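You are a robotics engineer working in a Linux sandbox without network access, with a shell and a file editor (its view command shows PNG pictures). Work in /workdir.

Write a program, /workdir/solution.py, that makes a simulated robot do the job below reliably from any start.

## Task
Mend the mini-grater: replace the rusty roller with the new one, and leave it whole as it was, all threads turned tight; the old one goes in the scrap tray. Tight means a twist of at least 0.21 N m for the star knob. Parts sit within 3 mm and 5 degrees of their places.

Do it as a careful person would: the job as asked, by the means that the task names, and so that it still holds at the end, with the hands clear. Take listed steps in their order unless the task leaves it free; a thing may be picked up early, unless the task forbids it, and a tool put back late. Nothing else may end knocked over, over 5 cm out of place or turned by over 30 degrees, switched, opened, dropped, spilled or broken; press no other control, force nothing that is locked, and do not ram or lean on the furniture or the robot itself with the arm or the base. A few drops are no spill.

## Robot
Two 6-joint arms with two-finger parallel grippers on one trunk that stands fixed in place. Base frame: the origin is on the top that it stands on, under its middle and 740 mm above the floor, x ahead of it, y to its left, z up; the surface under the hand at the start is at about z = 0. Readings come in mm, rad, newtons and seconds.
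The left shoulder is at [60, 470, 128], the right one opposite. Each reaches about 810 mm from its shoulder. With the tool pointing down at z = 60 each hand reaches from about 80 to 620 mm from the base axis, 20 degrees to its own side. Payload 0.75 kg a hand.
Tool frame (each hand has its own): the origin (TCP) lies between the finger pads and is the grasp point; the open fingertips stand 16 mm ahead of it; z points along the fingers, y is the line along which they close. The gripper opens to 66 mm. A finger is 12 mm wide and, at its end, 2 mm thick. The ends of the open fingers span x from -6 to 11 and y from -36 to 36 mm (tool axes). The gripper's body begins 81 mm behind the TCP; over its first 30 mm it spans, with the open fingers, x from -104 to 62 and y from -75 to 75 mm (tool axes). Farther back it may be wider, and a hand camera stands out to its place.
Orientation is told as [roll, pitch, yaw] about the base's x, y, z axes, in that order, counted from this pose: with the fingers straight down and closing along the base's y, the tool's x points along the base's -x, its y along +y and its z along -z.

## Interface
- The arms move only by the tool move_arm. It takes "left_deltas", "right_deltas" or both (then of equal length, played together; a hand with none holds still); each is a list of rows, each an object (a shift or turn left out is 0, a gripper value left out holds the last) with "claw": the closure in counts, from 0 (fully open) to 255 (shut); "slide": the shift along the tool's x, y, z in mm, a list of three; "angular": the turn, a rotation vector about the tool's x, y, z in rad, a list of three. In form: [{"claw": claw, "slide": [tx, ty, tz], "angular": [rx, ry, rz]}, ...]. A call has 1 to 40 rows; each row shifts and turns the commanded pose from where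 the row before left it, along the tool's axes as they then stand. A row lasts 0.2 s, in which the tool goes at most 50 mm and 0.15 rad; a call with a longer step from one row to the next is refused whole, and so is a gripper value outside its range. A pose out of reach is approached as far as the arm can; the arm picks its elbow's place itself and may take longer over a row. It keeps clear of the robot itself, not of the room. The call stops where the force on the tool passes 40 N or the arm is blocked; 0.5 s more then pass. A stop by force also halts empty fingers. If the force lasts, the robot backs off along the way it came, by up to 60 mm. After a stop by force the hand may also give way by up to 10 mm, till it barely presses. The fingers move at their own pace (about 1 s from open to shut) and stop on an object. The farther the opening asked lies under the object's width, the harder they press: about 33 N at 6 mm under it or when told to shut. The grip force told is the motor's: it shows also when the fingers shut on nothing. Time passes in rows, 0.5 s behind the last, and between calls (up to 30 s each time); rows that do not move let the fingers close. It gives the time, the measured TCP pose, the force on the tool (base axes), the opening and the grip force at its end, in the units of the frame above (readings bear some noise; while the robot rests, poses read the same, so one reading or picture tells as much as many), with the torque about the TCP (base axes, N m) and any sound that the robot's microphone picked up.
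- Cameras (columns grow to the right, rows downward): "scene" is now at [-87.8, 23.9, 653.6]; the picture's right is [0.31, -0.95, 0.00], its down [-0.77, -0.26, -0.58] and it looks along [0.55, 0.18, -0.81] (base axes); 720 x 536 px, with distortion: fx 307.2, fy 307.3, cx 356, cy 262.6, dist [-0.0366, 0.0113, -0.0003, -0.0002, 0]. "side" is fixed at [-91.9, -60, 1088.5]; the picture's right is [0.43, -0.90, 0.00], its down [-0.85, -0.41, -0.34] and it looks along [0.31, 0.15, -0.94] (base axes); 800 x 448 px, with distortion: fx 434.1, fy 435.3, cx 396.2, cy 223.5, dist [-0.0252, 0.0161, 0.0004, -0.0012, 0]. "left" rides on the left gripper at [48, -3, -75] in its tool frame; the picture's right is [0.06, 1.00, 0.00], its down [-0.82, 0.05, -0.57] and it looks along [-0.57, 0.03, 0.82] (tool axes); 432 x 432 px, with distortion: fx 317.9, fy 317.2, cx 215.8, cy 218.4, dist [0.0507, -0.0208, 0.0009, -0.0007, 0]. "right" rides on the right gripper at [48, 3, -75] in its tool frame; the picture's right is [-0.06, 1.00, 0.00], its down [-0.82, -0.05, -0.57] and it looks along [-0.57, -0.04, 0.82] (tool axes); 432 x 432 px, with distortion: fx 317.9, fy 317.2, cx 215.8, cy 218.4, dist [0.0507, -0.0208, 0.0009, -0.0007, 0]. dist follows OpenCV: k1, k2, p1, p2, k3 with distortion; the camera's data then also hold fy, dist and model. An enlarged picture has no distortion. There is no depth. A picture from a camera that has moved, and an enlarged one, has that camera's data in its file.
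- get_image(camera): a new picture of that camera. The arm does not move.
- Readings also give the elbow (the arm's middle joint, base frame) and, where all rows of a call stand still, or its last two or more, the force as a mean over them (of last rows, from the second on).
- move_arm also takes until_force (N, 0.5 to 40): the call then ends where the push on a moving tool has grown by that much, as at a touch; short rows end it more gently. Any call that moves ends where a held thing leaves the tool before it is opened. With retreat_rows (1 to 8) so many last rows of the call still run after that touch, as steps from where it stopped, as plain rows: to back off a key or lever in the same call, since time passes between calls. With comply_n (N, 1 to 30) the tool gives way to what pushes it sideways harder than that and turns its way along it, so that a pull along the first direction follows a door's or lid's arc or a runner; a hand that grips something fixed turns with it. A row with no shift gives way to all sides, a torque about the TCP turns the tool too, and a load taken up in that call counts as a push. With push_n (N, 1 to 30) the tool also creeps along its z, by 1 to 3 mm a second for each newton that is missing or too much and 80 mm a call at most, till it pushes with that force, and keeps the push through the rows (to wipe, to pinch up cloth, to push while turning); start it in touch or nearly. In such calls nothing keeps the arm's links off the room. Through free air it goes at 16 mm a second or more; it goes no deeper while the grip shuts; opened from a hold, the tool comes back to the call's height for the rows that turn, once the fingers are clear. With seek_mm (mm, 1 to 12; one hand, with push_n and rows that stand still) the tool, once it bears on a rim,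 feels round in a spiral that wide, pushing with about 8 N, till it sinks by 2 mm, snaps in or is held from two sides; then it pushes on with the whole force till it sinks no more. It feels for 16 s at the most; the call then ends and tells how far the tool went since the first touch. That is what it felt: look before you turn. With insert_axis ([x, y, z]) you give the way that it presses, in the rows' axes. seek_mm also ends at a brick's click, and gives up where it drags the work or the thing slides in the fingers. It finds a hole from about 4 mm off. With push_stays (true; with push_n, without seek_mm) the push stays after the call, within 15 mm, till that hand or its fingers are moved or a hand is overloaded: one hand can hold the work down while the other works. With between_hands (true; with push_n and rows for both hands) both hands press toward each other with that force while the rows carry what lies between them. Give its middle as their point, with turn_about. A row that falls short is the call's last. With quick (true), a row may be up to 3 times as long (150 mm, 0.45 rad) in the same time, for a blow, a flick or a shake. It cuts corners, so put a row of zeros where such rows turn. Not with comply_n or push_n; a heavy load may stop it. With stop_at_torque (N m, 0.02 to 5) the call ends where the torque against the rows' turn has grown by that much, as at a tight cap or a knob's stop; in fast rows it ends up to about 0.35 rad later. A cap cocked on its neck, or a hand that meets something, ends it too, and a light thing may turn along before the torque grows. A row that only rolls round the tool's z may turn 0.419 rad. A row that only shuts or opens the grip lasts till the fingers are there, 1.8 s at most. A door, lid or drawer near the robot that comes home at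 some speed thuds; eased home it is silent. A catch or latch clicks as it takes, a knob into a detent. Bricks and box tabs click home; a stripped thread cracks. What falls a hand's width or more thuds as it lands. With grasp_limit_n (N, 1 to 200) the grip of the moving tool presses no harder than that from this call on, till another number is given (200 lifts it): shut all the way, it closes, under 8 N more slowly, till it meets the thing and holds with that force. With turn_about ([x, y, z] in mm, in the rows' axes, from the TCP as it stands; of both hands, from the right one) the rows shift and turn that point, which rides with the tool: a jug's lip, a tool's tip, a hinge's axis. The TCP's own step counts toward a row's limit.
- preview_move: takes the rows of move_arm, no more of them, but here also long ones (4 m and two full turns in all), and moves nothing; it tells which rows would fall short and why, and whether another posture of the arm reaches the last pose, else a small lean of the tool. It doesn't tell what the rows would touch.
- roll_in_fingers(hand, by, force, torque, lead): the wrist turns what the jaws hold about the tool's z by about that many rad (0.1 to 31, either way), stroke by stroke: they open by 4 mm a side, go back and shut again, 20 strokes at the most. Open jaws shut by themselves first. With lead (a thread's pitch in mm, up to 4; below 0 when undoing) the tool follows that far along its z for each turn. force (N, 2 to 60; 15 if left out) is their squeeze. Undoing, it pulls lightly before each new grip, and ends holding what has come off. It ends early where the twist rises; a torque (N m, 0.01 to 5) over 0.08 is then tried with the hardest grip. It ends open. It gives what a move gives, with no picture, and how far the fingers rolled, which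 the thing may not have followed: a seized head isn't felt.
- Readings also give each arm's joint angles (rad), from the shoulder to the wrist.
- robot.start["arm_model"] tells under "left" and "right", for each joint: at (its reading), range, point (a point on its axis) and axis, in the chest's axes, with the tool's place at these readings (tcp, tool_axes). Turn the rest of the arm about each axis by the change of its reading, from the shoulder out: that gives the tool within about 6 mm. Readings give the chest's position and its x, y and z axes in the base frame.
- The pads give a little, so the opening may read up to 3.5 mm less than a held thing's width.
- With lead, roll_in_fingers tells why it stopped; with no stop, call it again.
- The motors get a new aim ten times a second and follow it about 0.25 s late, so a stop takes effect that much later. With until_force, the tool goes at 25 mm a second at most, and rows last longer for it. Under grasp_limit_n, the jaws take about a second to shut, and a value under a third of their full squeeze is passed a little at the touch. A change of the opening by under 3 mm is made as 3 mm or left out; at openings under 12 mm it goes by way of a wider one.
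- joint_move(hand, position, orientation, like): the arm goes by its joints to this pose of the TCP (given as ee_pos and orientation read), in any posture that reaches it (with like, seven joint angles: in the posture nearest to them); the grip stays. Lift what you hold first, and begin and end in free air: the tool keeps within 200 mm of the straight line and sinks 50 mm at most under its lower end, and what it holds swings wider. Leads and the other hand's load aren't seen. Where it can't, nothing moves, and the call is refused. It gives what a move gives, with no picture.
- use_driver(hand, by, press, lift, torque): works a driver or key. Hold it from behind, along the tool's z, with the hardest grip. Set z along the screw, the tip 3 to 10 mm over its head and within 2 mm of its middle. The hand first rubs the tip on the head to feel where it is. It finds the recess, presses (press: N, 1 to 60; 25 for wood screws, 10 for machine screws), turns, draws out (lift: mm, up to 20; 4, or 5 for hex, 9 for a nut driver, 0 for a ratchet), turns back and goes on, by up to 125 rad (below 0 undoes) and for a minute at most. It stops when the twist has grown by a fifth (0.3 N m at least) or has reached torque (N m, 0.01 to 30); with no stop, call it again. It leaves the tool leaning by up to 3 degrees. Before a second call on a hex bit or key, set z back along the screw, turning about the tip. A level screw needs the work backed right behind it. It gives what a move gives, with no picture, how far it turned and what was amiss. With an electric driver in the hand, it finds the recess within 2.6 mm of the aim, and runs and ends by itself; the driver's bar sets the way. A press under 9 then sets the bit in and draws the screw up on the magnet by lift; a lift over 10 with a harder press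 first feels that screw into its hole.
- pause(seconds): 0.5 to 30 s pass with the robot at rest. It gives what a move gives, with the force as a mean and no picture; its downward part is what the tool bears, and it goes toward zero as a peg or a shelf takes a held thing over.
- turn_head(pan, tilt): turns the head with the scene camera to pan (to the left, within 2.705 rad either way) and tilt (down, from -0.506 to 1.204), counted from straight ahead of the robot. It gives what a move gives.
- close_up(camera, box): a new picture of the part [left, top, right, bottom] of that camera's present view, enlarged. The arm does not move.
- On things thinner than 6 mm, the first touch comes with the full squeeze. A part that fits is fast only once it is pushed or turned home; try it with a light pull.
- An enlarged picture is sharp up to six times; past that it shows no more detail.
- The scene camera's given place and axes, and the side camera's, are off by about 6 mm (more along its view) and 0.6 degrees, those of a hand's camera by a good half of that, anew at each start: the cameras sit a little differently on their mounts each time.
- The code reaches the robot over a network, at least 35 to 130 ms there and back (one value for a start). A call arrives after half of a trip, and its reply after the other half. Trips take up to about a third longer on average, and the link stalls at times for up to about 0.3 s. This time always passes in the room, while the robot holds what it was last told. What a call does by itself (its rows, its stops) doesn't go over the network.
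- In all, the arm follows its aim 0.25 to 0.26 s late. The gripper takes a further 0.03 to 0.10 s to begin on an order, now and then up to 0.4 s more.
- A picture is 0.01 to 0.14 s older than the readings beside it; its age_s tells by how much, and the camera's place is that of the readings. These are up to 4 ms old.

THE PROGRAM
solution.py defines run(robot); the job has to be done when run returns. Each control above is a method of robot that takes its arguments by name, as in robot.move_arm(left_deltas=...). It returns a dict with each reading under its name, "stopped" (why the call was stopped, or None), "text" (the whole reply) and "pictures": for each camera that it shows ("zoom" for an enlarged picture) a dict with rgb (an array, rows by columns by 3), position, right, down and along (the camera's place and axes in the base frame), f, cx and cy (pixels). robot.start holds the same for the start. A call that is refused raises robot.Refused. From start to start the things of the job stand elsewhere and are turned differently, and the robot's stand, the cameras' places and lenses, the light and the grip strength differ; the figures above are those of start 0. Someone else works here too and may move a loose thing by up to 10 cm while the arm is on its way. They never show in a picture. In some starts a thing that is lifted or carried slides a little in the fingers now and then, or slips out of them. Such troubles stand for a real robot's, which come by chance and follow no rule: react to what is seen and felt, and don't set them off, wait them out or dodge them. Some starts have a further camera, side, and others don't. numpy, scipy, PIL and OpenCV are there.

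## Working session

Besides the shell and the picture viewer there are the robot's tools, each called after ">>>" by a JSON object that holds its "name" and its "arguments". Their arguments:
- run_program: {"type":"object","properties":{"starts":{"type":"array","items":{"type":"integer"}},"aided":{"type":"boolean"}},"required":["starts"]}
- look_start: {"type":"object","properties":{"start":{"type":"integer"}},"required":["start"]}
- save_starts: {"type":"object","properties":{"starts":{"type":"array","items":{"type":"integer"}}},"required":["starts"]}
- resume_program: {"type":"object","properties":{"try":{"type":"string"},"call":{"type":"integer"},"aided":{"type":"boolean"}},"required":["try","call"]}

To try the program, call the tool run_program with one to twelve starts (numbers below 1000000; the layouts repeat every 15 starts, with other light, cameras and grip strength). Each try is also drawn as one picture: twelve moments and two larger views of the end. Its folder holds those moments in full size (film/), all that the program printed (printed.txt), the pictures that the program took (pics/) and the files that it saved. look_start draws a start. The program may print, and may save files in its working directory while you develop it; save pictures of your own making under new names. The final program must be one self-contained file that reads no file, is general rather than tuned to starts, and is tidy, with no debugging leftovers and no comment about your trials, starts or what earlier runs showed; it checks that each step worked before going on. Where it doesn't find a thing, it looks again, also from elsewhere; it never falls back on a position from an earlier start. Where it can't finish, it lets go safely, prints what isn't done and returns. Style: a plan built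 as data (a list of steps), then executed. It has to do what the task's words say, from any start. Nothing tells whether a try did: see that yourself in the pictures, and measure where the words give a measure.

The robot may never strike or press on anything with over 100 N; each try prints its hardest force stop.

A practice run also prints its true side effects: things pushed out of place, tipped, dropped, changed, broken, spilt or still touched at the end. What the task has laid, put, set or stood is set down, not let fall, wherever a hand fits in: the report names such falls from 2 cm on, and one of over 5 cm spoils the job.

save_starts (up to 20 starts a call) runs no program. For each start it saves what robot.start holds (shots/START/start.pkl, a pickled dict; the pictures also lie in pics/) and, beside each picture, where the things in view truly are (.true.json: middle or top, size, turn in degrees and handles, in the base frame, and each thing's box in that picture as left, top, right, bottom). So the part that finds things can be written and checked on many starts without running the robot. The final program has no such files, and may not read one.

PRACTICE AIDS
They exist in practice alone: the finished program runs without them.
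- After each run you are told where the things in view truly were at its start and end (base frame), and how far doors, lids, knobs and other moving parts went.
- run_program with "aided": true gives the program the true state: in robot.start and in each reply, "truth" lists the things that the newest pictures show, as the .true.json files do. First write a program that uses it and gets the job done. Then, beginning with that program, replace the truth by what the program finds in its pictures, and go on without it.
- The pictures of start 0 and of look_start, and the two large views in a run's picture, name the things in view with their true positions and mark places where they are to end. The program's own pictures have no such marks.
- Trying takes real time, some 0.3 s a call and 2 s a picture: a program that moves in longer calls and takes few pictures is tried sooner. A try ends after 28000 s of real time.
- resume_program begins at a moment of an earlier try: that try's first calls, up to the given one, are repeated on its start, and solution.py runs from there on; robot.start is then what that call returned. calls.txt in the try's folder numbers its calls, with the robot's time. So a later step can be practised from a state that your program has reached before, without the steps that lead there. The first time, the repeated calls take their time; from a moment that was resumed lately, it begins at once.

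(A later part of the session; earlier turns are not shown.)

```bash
    fit = search(thing.shape, thing.T, [view], prior, tries=1500, keep=3)
    log("   still", thing.name, round(fit.score, 2), fit.count, show6(gap(fit.T, thing.T)))
    return view.share(thing.shape, thing.T) > 0.4 and (fit.score < 0.6 or norm(gap(fit.T, thing.T)[:3]) > 7)
E
cat > dev/g_work.py <<'E'


# ---------------------------------------------------------------- choosing hands, grips and places

def ease(hand, T, lift):
    """How comfortably the hand works at T and that far above it: 0 at the limit of its reach, 1 well within."""
    try:
        postures = [hand.joints_for(P) for P in (T, raised(T, lift))]
    except Trouble:
        return 0.0
    ranges = hand.chain.range
    spare = min(min(q[2] - 0.5, 3 * (np.ptp(ranges, axis=1) / 2 - np.abs(q - ranges.mean(1))).min() - 0.4) for q in postures)
    return float(np.clip(spare / 0.4, 0, 1))


def room_for(cell, relief, points):
    """How far these points of the gripper stay clear of the things; below 0 where they meet one, or the ground."""
    return relief.clearance(points) if np.all(points[:, 2] > cell.ground(points) + 1) else -10


def nearest_hand(cell, T):
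    return min(cell.hands, key=lambda hand: hand.radius(T))


def knob_pose(cell, hand, part, turn):
    """The tool at a mounted knob, turned from where the fingers stand beside the hopper."""
    return cell.free_pose(part) @ tool([0, 0, part.hold], -hand.side * 90 * DEG + turn)


def delivery(cell, hand, part, grip, target):
    """The tool's pose with the part at the target, or None if that grip won't do for it."""
    T = target @ inv(grip)
    if isinstance(part, Knob):
        return knob_pose(cell, hand, part, 0) if tilt(T) > 172 * DEG and hand is nearest_hand(cell, target) else None
    return T if isinstance(part, Roller) or tilt(T) > 168 * DEG else None


def stance(part, grip):
    """How a part in that grip can be put down with the fingers closing along y: upright, or a knob on its rim."""
    held = DOWNWARD @ grip[:3, :3]
    goal = UP if tilt(held) < 55 * DEG else np.array([np.sign(held[0, 2]), 0.0, 0.0])
    return part.resting(rot(unit(np.cross(held[:, 2], goal)) * np.arccos(np.clip(held[:, 2] @ goal, -1, 1))) @ held)


def grip_options(cell, part, target, without=()):
    """Merit, hand and grip for each way to take the part; those with which it can go straight to the target come first."""
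    relief, bulk, options = Relief(cell.things([part, *without])), gripper_bulk(part.opening), []
    for grip in part.grips():
        T = part.T @ inv(grip)
        room, parked = room_for(cell, relief, apply(T, bulk)), stance(part, grip)
        gain = tilt(part.T) - tilt(parked)
        if room < 0 or tilt(T) < 125 * DEG or apply(parked @ inv(grip), bulk)[:, 2].min() < 1 or gain < min(tilt(part.T), 80 * DEG) - 5 * DEG:
            continue
        for hand in cell.hands:
            comfort = ease(hand, T, APPROACH + 30 * isinstance(part, Roller)) if hand.radius(T) > 150 else 0
            if comfort == 0:
                continue
            end = None if target is None else delivery(cell, hand, part, grip, target)
            end_room = 18 if end is None or isinstance(part, Knob) else room_for(cell, relief, apply(end, bulk))
            end_comfort = 0 if end is None or end_room < 0 else ease(hand, end, APPROACH + 30 * isinstance(part, Roller))
            ends, spare = ([T, end], min(room, end_room)) if end_comfort else ([T], room)
            facing = min(unit(hand.chain.shoulder[:2] - P[:2, 3]) @ unit(P[:2, 0]) for P in ends)
            lean = max(np.pi - tilt(P) for P in (T, parked @ inv(grip))) / DEG
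            merit = (np.sqrt(min(comfort, end_comfort or 1)) + 0.8 * np.sqrt(min(spare, 18) / 18) + 0.1 * facing - lean / 100
                     - norm(inv(grip)[:3, 3] - [0, 0, part.hold]) / 200 - max(hand.radius(P) for P in ends) / 1000)
            options.append((merit + (0.4 if room < 3 else 2) * bool(end_comfort), hand, grip))
    return sorted(options, key=lambda option: -option[0])


def best_spot(cell, hand, part, grip, others):
    """The free spot on the board nearest to the part's seat where the hand can put it down among the others."""
    relief, home = Relief(others), cell.frame.T @ part.seat
    needed = Relief([thing for thing in others if thing is cell.tray or (isinstance(thing, Roller) and not thing.mounted)])
    fingers = apply(inv(grip), gripper_bulk(part.opening))
    berth = 48 if np.ptp(part.bulk[:, 2]) > 60 else 21
    options = []
    for turn in range(-150, 181, 30) if isinstance(part, Knob) else (0, 90, -90, 180):
        level = flat([0, 0, 0], (turn - hand.side * 90) * DEG) @ stance(part, grip)
        extent = np.abs(apply(level, part.bulk)).max(0) + 8
        for x in np.arange(extent[0] - BOARD_HALF[0], BOARD_HALF[0] - extent[0], 8):
            for y in np.arange(extent[1] - BOARD_HALF[1], BOARD_HALF[1] - extent[1], 12):
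                T = cell.board.T @ nudged(level, [x, y, 0])
                if 230 < hand.radius(T) < 520:
                    behind = gap(T, home)[0] / 10 * (berth > 40)
                    options.append((48 - behind - norm((T - home)[:2, 3]) / 8 - abs(turn) / 10, T))
    best = -np.inf, None
    for bound, T in sorted(options, key=lambda option: -option[0]):
        body = apply(T, part.bulk)
        if bound <= best[0]:
            break
        if relief.headroom(body * [1, 1, 0], 12) > 0:
            room = min(relief.clearance(body), relief.clearance(apply(T, fingers)) + 6)
            merit = bound - 2 * (24 - room) - 40 * (needed.headroom(body * [1, 1, 0], berth) < 0)
            if room >= 12 and merit > best[0] and ease(hand, T @ inv(grip), 60) > 0.5:
                best = merit, T
    if best[1] is None:
        raise Trouble(f"there is no free spot for the {part.name}")
    return best[1]


def choose_spot(cell, hand, keep_clear=()):
    """Where to put the held part by; a knob leaves room for the large parts that come off after it."""
    part, others = hand.load, cell.things() + list(keep_clear)
    for later in (cell.parts["hopper"], cell.parts["clamp"]):
        if isinstance(part, Knob) and later.mounted and cell.parts["rusty roller"].mounted:
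            ghost, taker = Thing(later.name, later.shape), nearest_hand(cell, later.T)
            ghost.T = best_spot(cell, taker, later, inv(tool([0, 0, later.hold], -taker.side * 90 * DEG)), others)
            others.append(ghost)
    return best_spot(cell, hand, part, part.grip, others)


# ---------------------------------------------------------------- handling the parts

def above_seat(cell, part, T):
    """How far the part at T is above its seat on the grater; infinite if it is somewhere else."""
    miss = gap(T, cell.frame.T @ part.seat)
    return miss[2] if norm(miss[:2]) < 10 and miss[2] > -10 else np.inf


def lift(cell, hand, part, T):
    """Shuts the fingers on the part at T, lifts it clear and measures how it sits in them; tells whether it came."""
    hand.fingers(0)
    start, was_mounted = hand.pose, part.mounted
    if abs(hand.width - part.width) > 4:
        hand.fingers(part.opening)
        part.sure = False
        raise Trouble(f"the fingers missed the {part.name}")
    part.grip = inv(start) @ T
    part.grip[1, 3] -= apply(part.grip, part.bulk.mean(0))[1]
    hand.load, part.mounted = part, False
    if not hand.draw(max(12, part.entry + 6 - above_seat(cell, part, T))):
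        hand.lower(start, 0)
        hand.load, part.mounted = None, was_mounted
        hand.fingers(part.opening)
        return False
    cell.check_grip(hand)
    return True


def approach(cell, hand, part, grip):
    """Brings the open fingers over the part; tells whether it is there, and still there at a second look."""
    cell.travel(hand, raised(part.T @ inv(grip), APPROACH), part.opening)
    if part.mounted:
        if not cell.take_bearings(hand):
            raise Trouble("the grater is not seen where it stood")
        return True
    for off, turned, limit in ((5, 5, 14), (3, 3, 3.5)):
        T = cell.sight(hand, part, off, turned)
        if T is None or norm(gap(T, part.T)[:3]) > limit or abs(tilt(part.settled(T)) - tilt(part.T)) > 14 * DEG:
            part.sure = spot(cell, hand, part, area_round(part.T, 50))
            if not part.sure:
                raise Trouble(f"the {part.name} is not where it was")
            return False
        if isinstance(part, Knob):
            T = T @ flat([0, 0, 0], -rotvec(inv(part.T) @ T)[2])
        part.seen_at(T)
        if off == 5:
            hand.move(raised(part.T @ inv(grip), APPROACH - 8), within=2)
    return True


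def make_room(cell, part, target):
    """Puts by the loose part that keeps the hands from this one."""
    for other in sorted(cell.things([part]), key=lambda other: norm(gap(other.T, part.T)[:2])):
        if isinstance(other, Part) and not other.mounted and other.name != "rusty roller" and grip_options(cell, other, None):
            options = grip_options(cell, part, target, [other])
            if options:
                ghost = Thing("gripper", gripper_screen(part.opening))
                ghost.T = part.T @ inv(options[0][2])
                hand = pick(cell, other)
                return set_down(cell, hand, choose_spot(cell, hand, [ghost]))
    part.sure = False
    raise Trouble(f"no hand gets at the {part.name}")


def pick(cell, part, target=None):
    """Takes a part that is loose, or mounted but free; gives the hand that holds it."""
    for _ in range(4):
        options = grip_options(cell, part, target)
        if not options:
            make_room(cell, part, target)
            continue
        merit, hand, grip = options[0]
        log("   grip choice", part.name, hand.name, round(merit, 2), len(options), round(180 - tilt(part.T @ inv(grip)) / DEG), round(tilt(part.T) / DEG), inv(grip)[:3, 3])
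        if approach(cell, hand, part, grip):
            hand.arrive(part.T @ inv(grip), 0.6 if part.mounted else 1.0)
            if not lift(cell, hand, part, part.T):
                raise Trouble(f"the {part.name} does not come off")
            return hand
    raise Trouble(f"the {part.name} can't be taken")


def let_go(cell, hand):
    """Opens the fingers and rises from the part."""
    part = hand.load
    part.seen_at(hand.pose @ part.grip)
    hand.load = None
    hand.fingers(part.opening)
    hand.move(raised(hand.pose, APPROACH), pace=8)


def set_down(cell, hand, T):
    """Puts the held part down gently at T."""
    part = hand.load
    cell.travel(hand, raised(T @ inv(part.grip), 30))
    cell.check_grip(hand)
    T = raised(T, 0) if not isinstance(part, Knob) else T @ flat([0, 0, 0], rotvec(inv(T) @ hand.pose @ part.grip)[2])
    hand.move(raised(T @ inv(part.grip), 10), pace=8, within=3)
    if hand.lower(T @ inv(part.grip), 18) > 7:
        raise Trouble(f"something is in the way of the {part.name}")
    let_go(cell, hand)
    T = cell.sight(hand, part)
    if T is not None:
        part.seen_at(T)
    elif not spot(cell, hand, part, area_round(part.T, 50)):
        part.sure = False
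        raise Trouble(f"the {part.name} did not stay where it was put")


def fetch(cell, part, target):
    """Gets the part into a hand so that it can go to the target, if need be by way of a free spot; gives the hand."""
    for _ in range(4):
        hand = cell.holder(part) or pick(cell, part, target)
        end = delivery(cell, hand, part, part.grip, target)
        if end is not None and ease(hand, end, APPROACH) > 0:
            if isinstance(part, Knob) or Relief(cell.things()).clearance(apply(end, gripper_bulk(part.width))) >= 0:
                return hand
        set_down(cell, hand, choose_spot(cell, hand))
    raise Trouble(f"the {part.name} can't be taken the right way")


def line_up_over(cell, hand, engaged):
    """Brings the held part over the grater so that sinking by the shoulder leads it to that pose."""
    part = hand.load
    hand.move(hand.hover(engaged @ inv(part.grip), 13), pace=8, within=3)
    hand.line_up(engaged @ inv(part.grip), part.grip[:3, 3], within=1.0)
    cell.take_bearings(hand)
    cell.check_grip(hand)
    if not isinstance(part, (Knob, Roller)):
        cell.cross_check(hand)
    hand.line_up(engaged @ inv(part.grip), part.grip[:3, 3])


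def seat(cell, hand, target):
    """Leads the held part onto the grater and down to the target."""
    part = hand.load
    entry = part.entry - above_seat(cell, part, target)
    cell.travel(hand, raised(target @ inv(part.grip), entry + 25))
    cell.take_bearings(hand)
    cell.check_grip(hand)
    for aside in ((0, 0), (0, 0), (0, 0.8), (0, -0.8), (0.8, 0), (-0.8, 0)):
        engaged = nudged(target, [*aside, entry - 4])
        line_up_over(cell, hand, engaged)
        for beyond in (1, 4):
            above = gap(hand.pose @ part.grip, engaged)[2]
            if above > 1 and hand.push < 12:
                hand.sink(above + beyond)
                log("   sink", show6(gap(hand.pose @ part.grip, engaged)), round(hand.push, 1))
        if gap(hand.pose @ part.grip, engaged)[2] < 1.5:
            cell.check_grip(hand)
            if hand.lower(target @ inv(part.grip), 4) < 4:
                return
        log("   not in", show6(gap(hand.pose @ part.grip, target)))
        if not hand.draw(entry + 8 - gap(hand.pose @ part.grip, target)[2]):
            break
        cell.check_grip(hand)
        if delivery(cell, hand, part, part.grip, target) is None:
            break
    raise Trouble(f"the {part.name} does not go on")


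def stand_at_knob(cell, hand, part):
    """Brings the open fingers round a mounted knob; gives the posture in the middle of a stroke."""
    T = knob_pose(cell, hand, part, 0)
    cell.travel(hand, raised(T, 22), part.opening)
    if not cell.take_bearings(hand):
        raise Trouble("the grater is not seen where it stood")
    hand.arrive(T)
    return hand.q.copy()


def regrip(cell, hand, part, q, angle):
    """Opens the fingers, turns them to that angle and mends the hand's place if it has drifted."""
    hand.twist(q, np.linspace(hand.twist_angle(q), angle, 4)[1:], part.opening)
    miss = gap(hand.read, hand.chain.forward(np.r_[q[:5], hand.q[5]])[0])
    if norm(miss[:2]) > 1.5 or abs(miss[2]) > 3.5:
        hand.arrive(knob_pose(cell, hand, part, angle))
        q[:5] = hand.q[:5]


def unscrew(cell, part):
    """Turns a knob off its stud and lifts it; gives the hand that holds it."""
    hand = nearest_hand(cell, part.T)
    for due in (40, 46, 58, 82):
        q = stand_at_knob(cell, hand, part)
        while part.strokes < due:
            part.strokes += 1
            regrip(cell, hand, part, q, -STROKE / 2)
            hand.twist(q, np.linspace(-STROKE / 2, STROKE / 2, 4)[1:], 0)
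            if hand.stopped or abs(hand.width - part.width) > 4:
                raise Trouble(f"the fingers lost the {part.name}")
        if lift(cell, hand, part, flat(cell.free_pose(part)[:3, 3], heading(hand.pose))):
            return hand
    raise Trouble(f"the {part.name} does not come off")


def tighten(cell, hand, part):
    """Turns a mounted knob down its stud till it is tight."""
    q, running = stand_at_knob(cell, hand, part), [0.1]
    for stroke in range(60):
        regrip(cell, hand, part, q, STROKE / 2)
        angle = hand.twist(q, np.linspace(STROKE / 2, -STROKE / 2, 9)[1:], 0, stop_at_torque=0.12)
        if abs(hand.width - part.width) > 4:
            raise Trouble(f"the fingers lost the {part.name}")
        idle = np.median(running)
        running.append(hand.moment[2])
        if hand.stopped or hand.moment[2] > idle + 0.1:
            log("   stroke", stroke, round(angle / DEG), hand.moment[2], idle)
            for angle in np.arange(angle, -STROKE / 2 - 15 * DEG, -2.5 * DEG):
                hand.twist(q, [angle] * 4)
                log("      ", round(angle / DEG), hand.moment[2], round((hand.twist_angle(q) - angle) / DEG, 1))
                if hand.moment[2] > idle + TIGHT:
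                    hand.relax()
                    hand.fingers(part.opening)
                    hand.move(raised(hand.pose, 25), pace=8)
                    return
    raise Trouble(f"the {part.name} does not get tight")
E
python3 - <<'E'
p='/workdir/dev/d_arm.py'; s=open(p).read()
s=s.replace('''    # -- where the hand truly is
''','''    def holds(self):
        return self.load is not None and abs(self.width - self.load.width) < 4

    # -- where the hand truly is
''')
s=s.replace('''        if self.stopped:
            raise Trouble(f"the {self.name} arm was stopped: {self.stopped}")
''','''        if self.load and not self.holds():
            part, self.load = self.load, None
            part.T, part.sure = self.pose @ part.grip, False
            self.fingers(part.opening)
            raise Trouble(f"the {part.name} slipped out of the fingers")
        if self.stopped:
            raise Trouble(f"the {self.name} arm was stopped: {self.stopped}")
''')
a=s.index('    def doubt(self, T):\n        """Covariance that the unknown seat')
s=s[:a]+'''    def doubt_at(self, T):
        """Covariance that the doubt about the camera's seat lends to a thing seen at T."""
        lever = np.eye(6)
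        lever[:3, 3:] = np.cross(T[:3, 3] - self.lens.T[:3, 3], np.eye(3))
        return lever @ leeway(8, 8, 8, 0.6, 0.6, 0.6) @ lever.T * (not self.seated)

    def learn(self, correction):
        """Takes in the move that brings what the camera sees to where it is."""
        self.mount = self.mount @ inv(self.lens.T) @ correction @ self.lens.T
        self.lens.T, self.seated = correction @ self.lens.T, True
'''
s=s.replace("self.robot, self.mount = robot, np.eye(4)\n        self.lens = View(robot.start[\"pictures\"][\"scene\"])","self.robot, self.mount, self.seated = robot, np.eye(4), False\n        self.lens = View(robot.start[\"pictures\"][\"scene\"])")
open(p,'w').write(s)

p='/workdir/dev/h_plan.py'; s=open(p).read()
a=s.index('def survey'); b=s.index('def calibrate')
s=s[:a]+'''def survey(cell):
    for hand in cell.hands:
        cell.withdraw(hand)
    locate_grater(cell)
    for thing in (cell.board, cell.tray, cell.parts["new roller"]):
        locate(cell, thing)
    spot(cell, cell.head, cell.rest, WORKPLACE)


'''+s[b:]
a=s.index('def take_off'); b=s.index('def clear_away')
s=s[:a]+'''def take_off(cell, name):
    part = cell.parts[name]
    hand = cell.holder(part)
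    if not hand and not part.mounted and Relief([cell.frame]).headroom(apply(part.T, part.bulk) * [1, 1, 0], 6) > 0:
        return
    hand = hand or (unscrew(cell, part) if isinstance(part, Knob) and part.mounted else pick(cell, part))
    set_down(cell, hand, choose_spot(cell, hand))


def in_tray(cell, part):
    points = apply(inv(cell.tray.T) @ part.T, part.bulk)
    return not cell.holder(part) and np.all(np.abs(points[:, :2]) < (45, 75)) and points[:, 2].max() < 54


def scrap(cell, name):
    part = cell.parts[name]
    if in_tray(cell, part):
        return
    hand = fetch(cell, part, raised(cell.tray.T, 4 + part.foot))
    for _ in range(2):
        cell.travel(hand, raised(cell.tray.T, 4 + part.foot + 50) @ inv(part.grip))
        T = cell.sight(hand, cell.tray, 6, 3)
        if T is None or norm(gap(T, cell.tray.T)[:2]) > 15:
            cell.tray.sure = False
            raise Trouble("the tray is not where it was")
        cell.tray.seen_at(raised(T, BOARD - T[2, 3]))
    set_down(cell, hand, raised(cell.tray.T, 4 + part.foot))
    if not in_tray(cell, part):
        raise Trouble(f"the {name} does not lie in the tray")


def check_seat(cell, hand, part, target):
    """Makes sure that a part, just let go of, sits at the target."""
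    cell.take_bearings(hand)
    part.T = target
    T = cell.sight(hand, part, 3, 2)
    if T is None:
        part.sure = False
        raise Trouble(f"the {part.name} is not seen in its place")
    part.seen_at(T)
    miss = gap(part.settled(T), target)
    if norm(miss[:2]) > 3 or abs(miss[2]) > 3 or norm(miss[3:5]) > 5 * DEG:
        raise Trouble(f"the {part.name} does not sit in its place")


def put_on(cell, name):
    part = cell.parts[name]
    target = cell.free_pose(part)
    hand = fetch(cell, part, target)
    if isinstance(part, Knob):
        target = flat(target[:3, 3], heading(knob_pose(cell, hand, part, STROKE / 2) @ part.grip))
    seat(cell, hand, target)
    if isinstance(part, Knob):
        hand.twist(hand.q.copy(), -np.arange(1, 4) * STROKE / 3)
    let_go(cell, hand)
    check_seat(cell, hand, part, target)
    part.mounted = True


def screw_tight(cell, name):
    part = cell.parts[name]
    hand = nearest_hand(cell, part.T)
    tighten(cell, hand, part)
    check_seat(cell, hand, part, cell.frame.T @ part.seat)


'''+s[b:]
a=s.index('def recover')
s=s[:a]+'''def recover(cell):
    """After a step has gone wrong: takes the hands up and away, and finds out where all loose things are now."""
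    for hand in cell.hands:
        if hand.load:
            hand.relax()
        elif hand.squeeze > 5:
            hand.fingers(min(OPEN, max(46, hand.width + 12)))
        if hand.pose[2, 3] < 220:
            hand.move(raised(hand.pose, 45), pace=8)
    for hand in cell.hands:
        cell.withdraw(hand)
    if cell.frame.T is not None:
        locate_grater(cell)
        loose = [thing for thing in cell.things([cell.frame]) if not thing.mounted]
        for thing in loose:
            thing.sure = thing.sure and not has_moved(cell, thing)
        for thing in loose:
            if thing is cell.rest and not thing.sure:
                spot(cell, cell.head, thing, area_round(thing.T, 140))
            elif not thing.sure:
                locate(cell, thing)
'''
open(p,'w').write(s)

p='/workdir/dev/dbg.py'; s=open(p).read()
s=s.replace("state,LAST['n']=u.load(); return state","""state,LAST['n']=u.load()
    upgrade(state['cell']); return state
def upgrade(cell):
    old=[cell.frame,cell.board,cell.tray,cell.rest]+list(cell.parts.values()); new=furnishings()+parts()
    for o,n in zip(old,new):
        for k in ('T','mounted','grip','strokes'):
            if hasattr(o,k): setattr(n,k,getattr(o,k))
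        n.sure=getattr(o,'sure',True)
        for h in cell.hands:
            if h.load is o: h.load=n
    cell.frame,cell.board,cell.tray,cell.rest=new[:4]; cell.parts={p.name:p for p in new[4:]}; cell.head.seated=True""")
open(p,'w').write(s)
E
cat > dev/t10.py <<'E'
import sys; sys.path.insert(0,'/workdir/dev')
from lib import *
import time
class R: pass
def truthof(n):
    d={}
    for t in json.load(open(f'/workdir/shots/{n}/pics/000_scene.true.json'))['things']:
        if 'centre' in t: d[t['name']]=t
    return d
def mkcell(n):
    r=R(); r.start=pickle.load(open(f'/workdir/shots/{n}/start.pkl','rb')); cell=Cell(r); t=truthof(n)
    c=t['steel hopper']['centre']; G=flat([c[0],c[1],0])
    cell.frame.seen_at(G); cell.board.seen_at(G@flat([70,0,12])); cell.tray.seen_at(G@flat([-20,270,12])); cell.rest.seen_at(G@flat([0,-250,12]))
    x=t['new roller']; cell.parts['new roller'].seen_at(flat(x['centre'],(x['yaw']+90)*DEG)); cell.things(); return cell
if __name__=='__main__':
  for n in [int(a) for a in sys.argv[1:]] or range(15):
    cell=mkcell(n); G=cell.frame.T; out=[]; t0=time.time()
    for name in ('left knob','right knob','hopper','clamp'):
        p=cell.parts[name]
        if 'knob' in name: h=nearest_hand(cell,p.T); T=knob_pose(cell,h,p,0); p.grip=inv(T)@cell.free_pose(p)
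        else: m,h,p.grip=grip_options(cell,p,None)[0]; T=p.T@inv(p.grip)
        h.q=h.joints_for(T); h.load=p; p.mounted=False
        S=choose_spot(cell,h); p.seen_at(S); h.load=None
        room=Relief(cell.things([p])); out.append('%s %d,%d,%d r%d/%d'%(h.name[0],*gap(S,G)[:2],heading(S)/DEG if 'knob' not in name else 0,room.clearance(apply(S,p.bulk)),room.clearance(apply(S@inv(p.grip),gripper_bulk(p.opening)))))
    for name in ('rusty roller','new roller','clamp','hopper','left knob','right knob'):
        p=cell.parts[name]; tg=raised(cell.tray.T,25) if 'rusty' in name else cell.free_pose(p); m,h,g=grip_options(cell,p,tg)[0]; T=p.T@inv(g); U=tg@inv(g)
        out.append('%s m%.1f l%d r%d'%(h.name[0],m,np.arcsin(T[2,0])/DEG,Relief(cell.things([p])).clearance(apply(T,gripper_bulk(p.opening))))); p.mounted='rusty' not in name; p.T=tg
    print(n,G[1,3],' | '.join(out),'%.0fs'%(time.time()-t0),flush=True)
E
export OMP_NUM_THREADS=1; (python3 dev/t10.py 0 1 2 3 4 5 6 7 > /tmp/a.txt 2>&1 &  python3 dev/t10.py 8 9 10 11 12 13 14 > /tmp/b.txt 2>&1; wait); cat /tmp/a.txt /tmp/b.txt; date
```

```text
Traceback (most recent call last):
  File "/workdir/dev/t10.py", line 21, in <module>
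    else: m,h,p.grip=grip_options(cell,p,None)[0]; T=p.T@inv(p.grip)
                     ~~~~~~~~~~~~~~~~~~~~~~~~~^^^
IndexError: list index out of range
Traceback (most recent call last):
  File "/workdir/dev/t10.py", line 21, in <module>
    else: m,h,p.grip=grip_options(cell,p,None)[0]; T=p.T@inv(p.grip)
                     ~~~~~~~~~~~~~~~~~~~~~~~~~^^^
IndexError: list index out of range
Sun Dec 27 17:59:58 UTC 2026
```

```bash
cd /workdir; ls; ls dev; wc -l dev/*.py; cat dev/mk.sh
```

```text
__pycache__
ckpt
dev
dev_v1
pics
runs
shots
solution.py
start0
a_geom.py
b_vision.py
ba.py
base0.py
c_shapes.py
ck.py
d_arm.py
dbg.py
e_cell.py
f_find.py
g_work.py
h_plan.py
lib.py
mk.sh
mont.py
plot.py
t1.py
t10.py
t11.py
t12.py
t13.py
t14.py
t2.py
t3.py
t4.py
t5.py
t6.py
t7.py
t8.py
t9.py
tr.py
x1.py
x2.py
x3.py
x4.py
x5.py
x6.py
x7.py
x8.py
y1.py
y2.py
y3.py
y4.py
    84 dev/a_geom.py
   318 dev/b_vision.py
    35 dev/ba.py
    49 dev/base0.py
   158 dev/c_shapes.py
    10 dev/ck.py
   407 dev/d_arm.py
    58 dev/dbg.py
   294 dev/e_cell.py
   118 dev/f_find.py
   327 dev/g_work.py
   139 dev/h_plan.py
    47 dev/lib.py
    12 dev/mont.py
    19 dev/plot.py
    15 dev/t1.py
    28 dev/t10.py
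    13 dev/t11.py
     5 dev/t12.py
     9 dev/t13.py
    13 dev/t14.py
    33 dev/t2.py
    43 dev/t3.py
    42 dev/t4.py
    13 dev/t5.py
    36 dev/t6.py
     8 dev/t7.py
    71 dev/t8.py
    17 dev/t9.py
    11 dev/tr.py
    37 dev/x1.py
    17 dev/x2.py
    16 dev/x3.py
    72 dev/x4.py
    25 dev/x5.py
    18 dev/x6.py
    37 dev/x7.py
    40 dev/x8.py
    15 dev/y1.py
    13 dev/y2.py
    15 dev/y3.py
     5 dev/y4.py
  2742 total
#!/bin/bash
# usage: mk.sh main.py  -> solution.py (dev build)
cd /workdir; cat dev/[a-h]_*.py dev/dbg.py "$@" > solution.py; python3 -m py_compile solution.py
```

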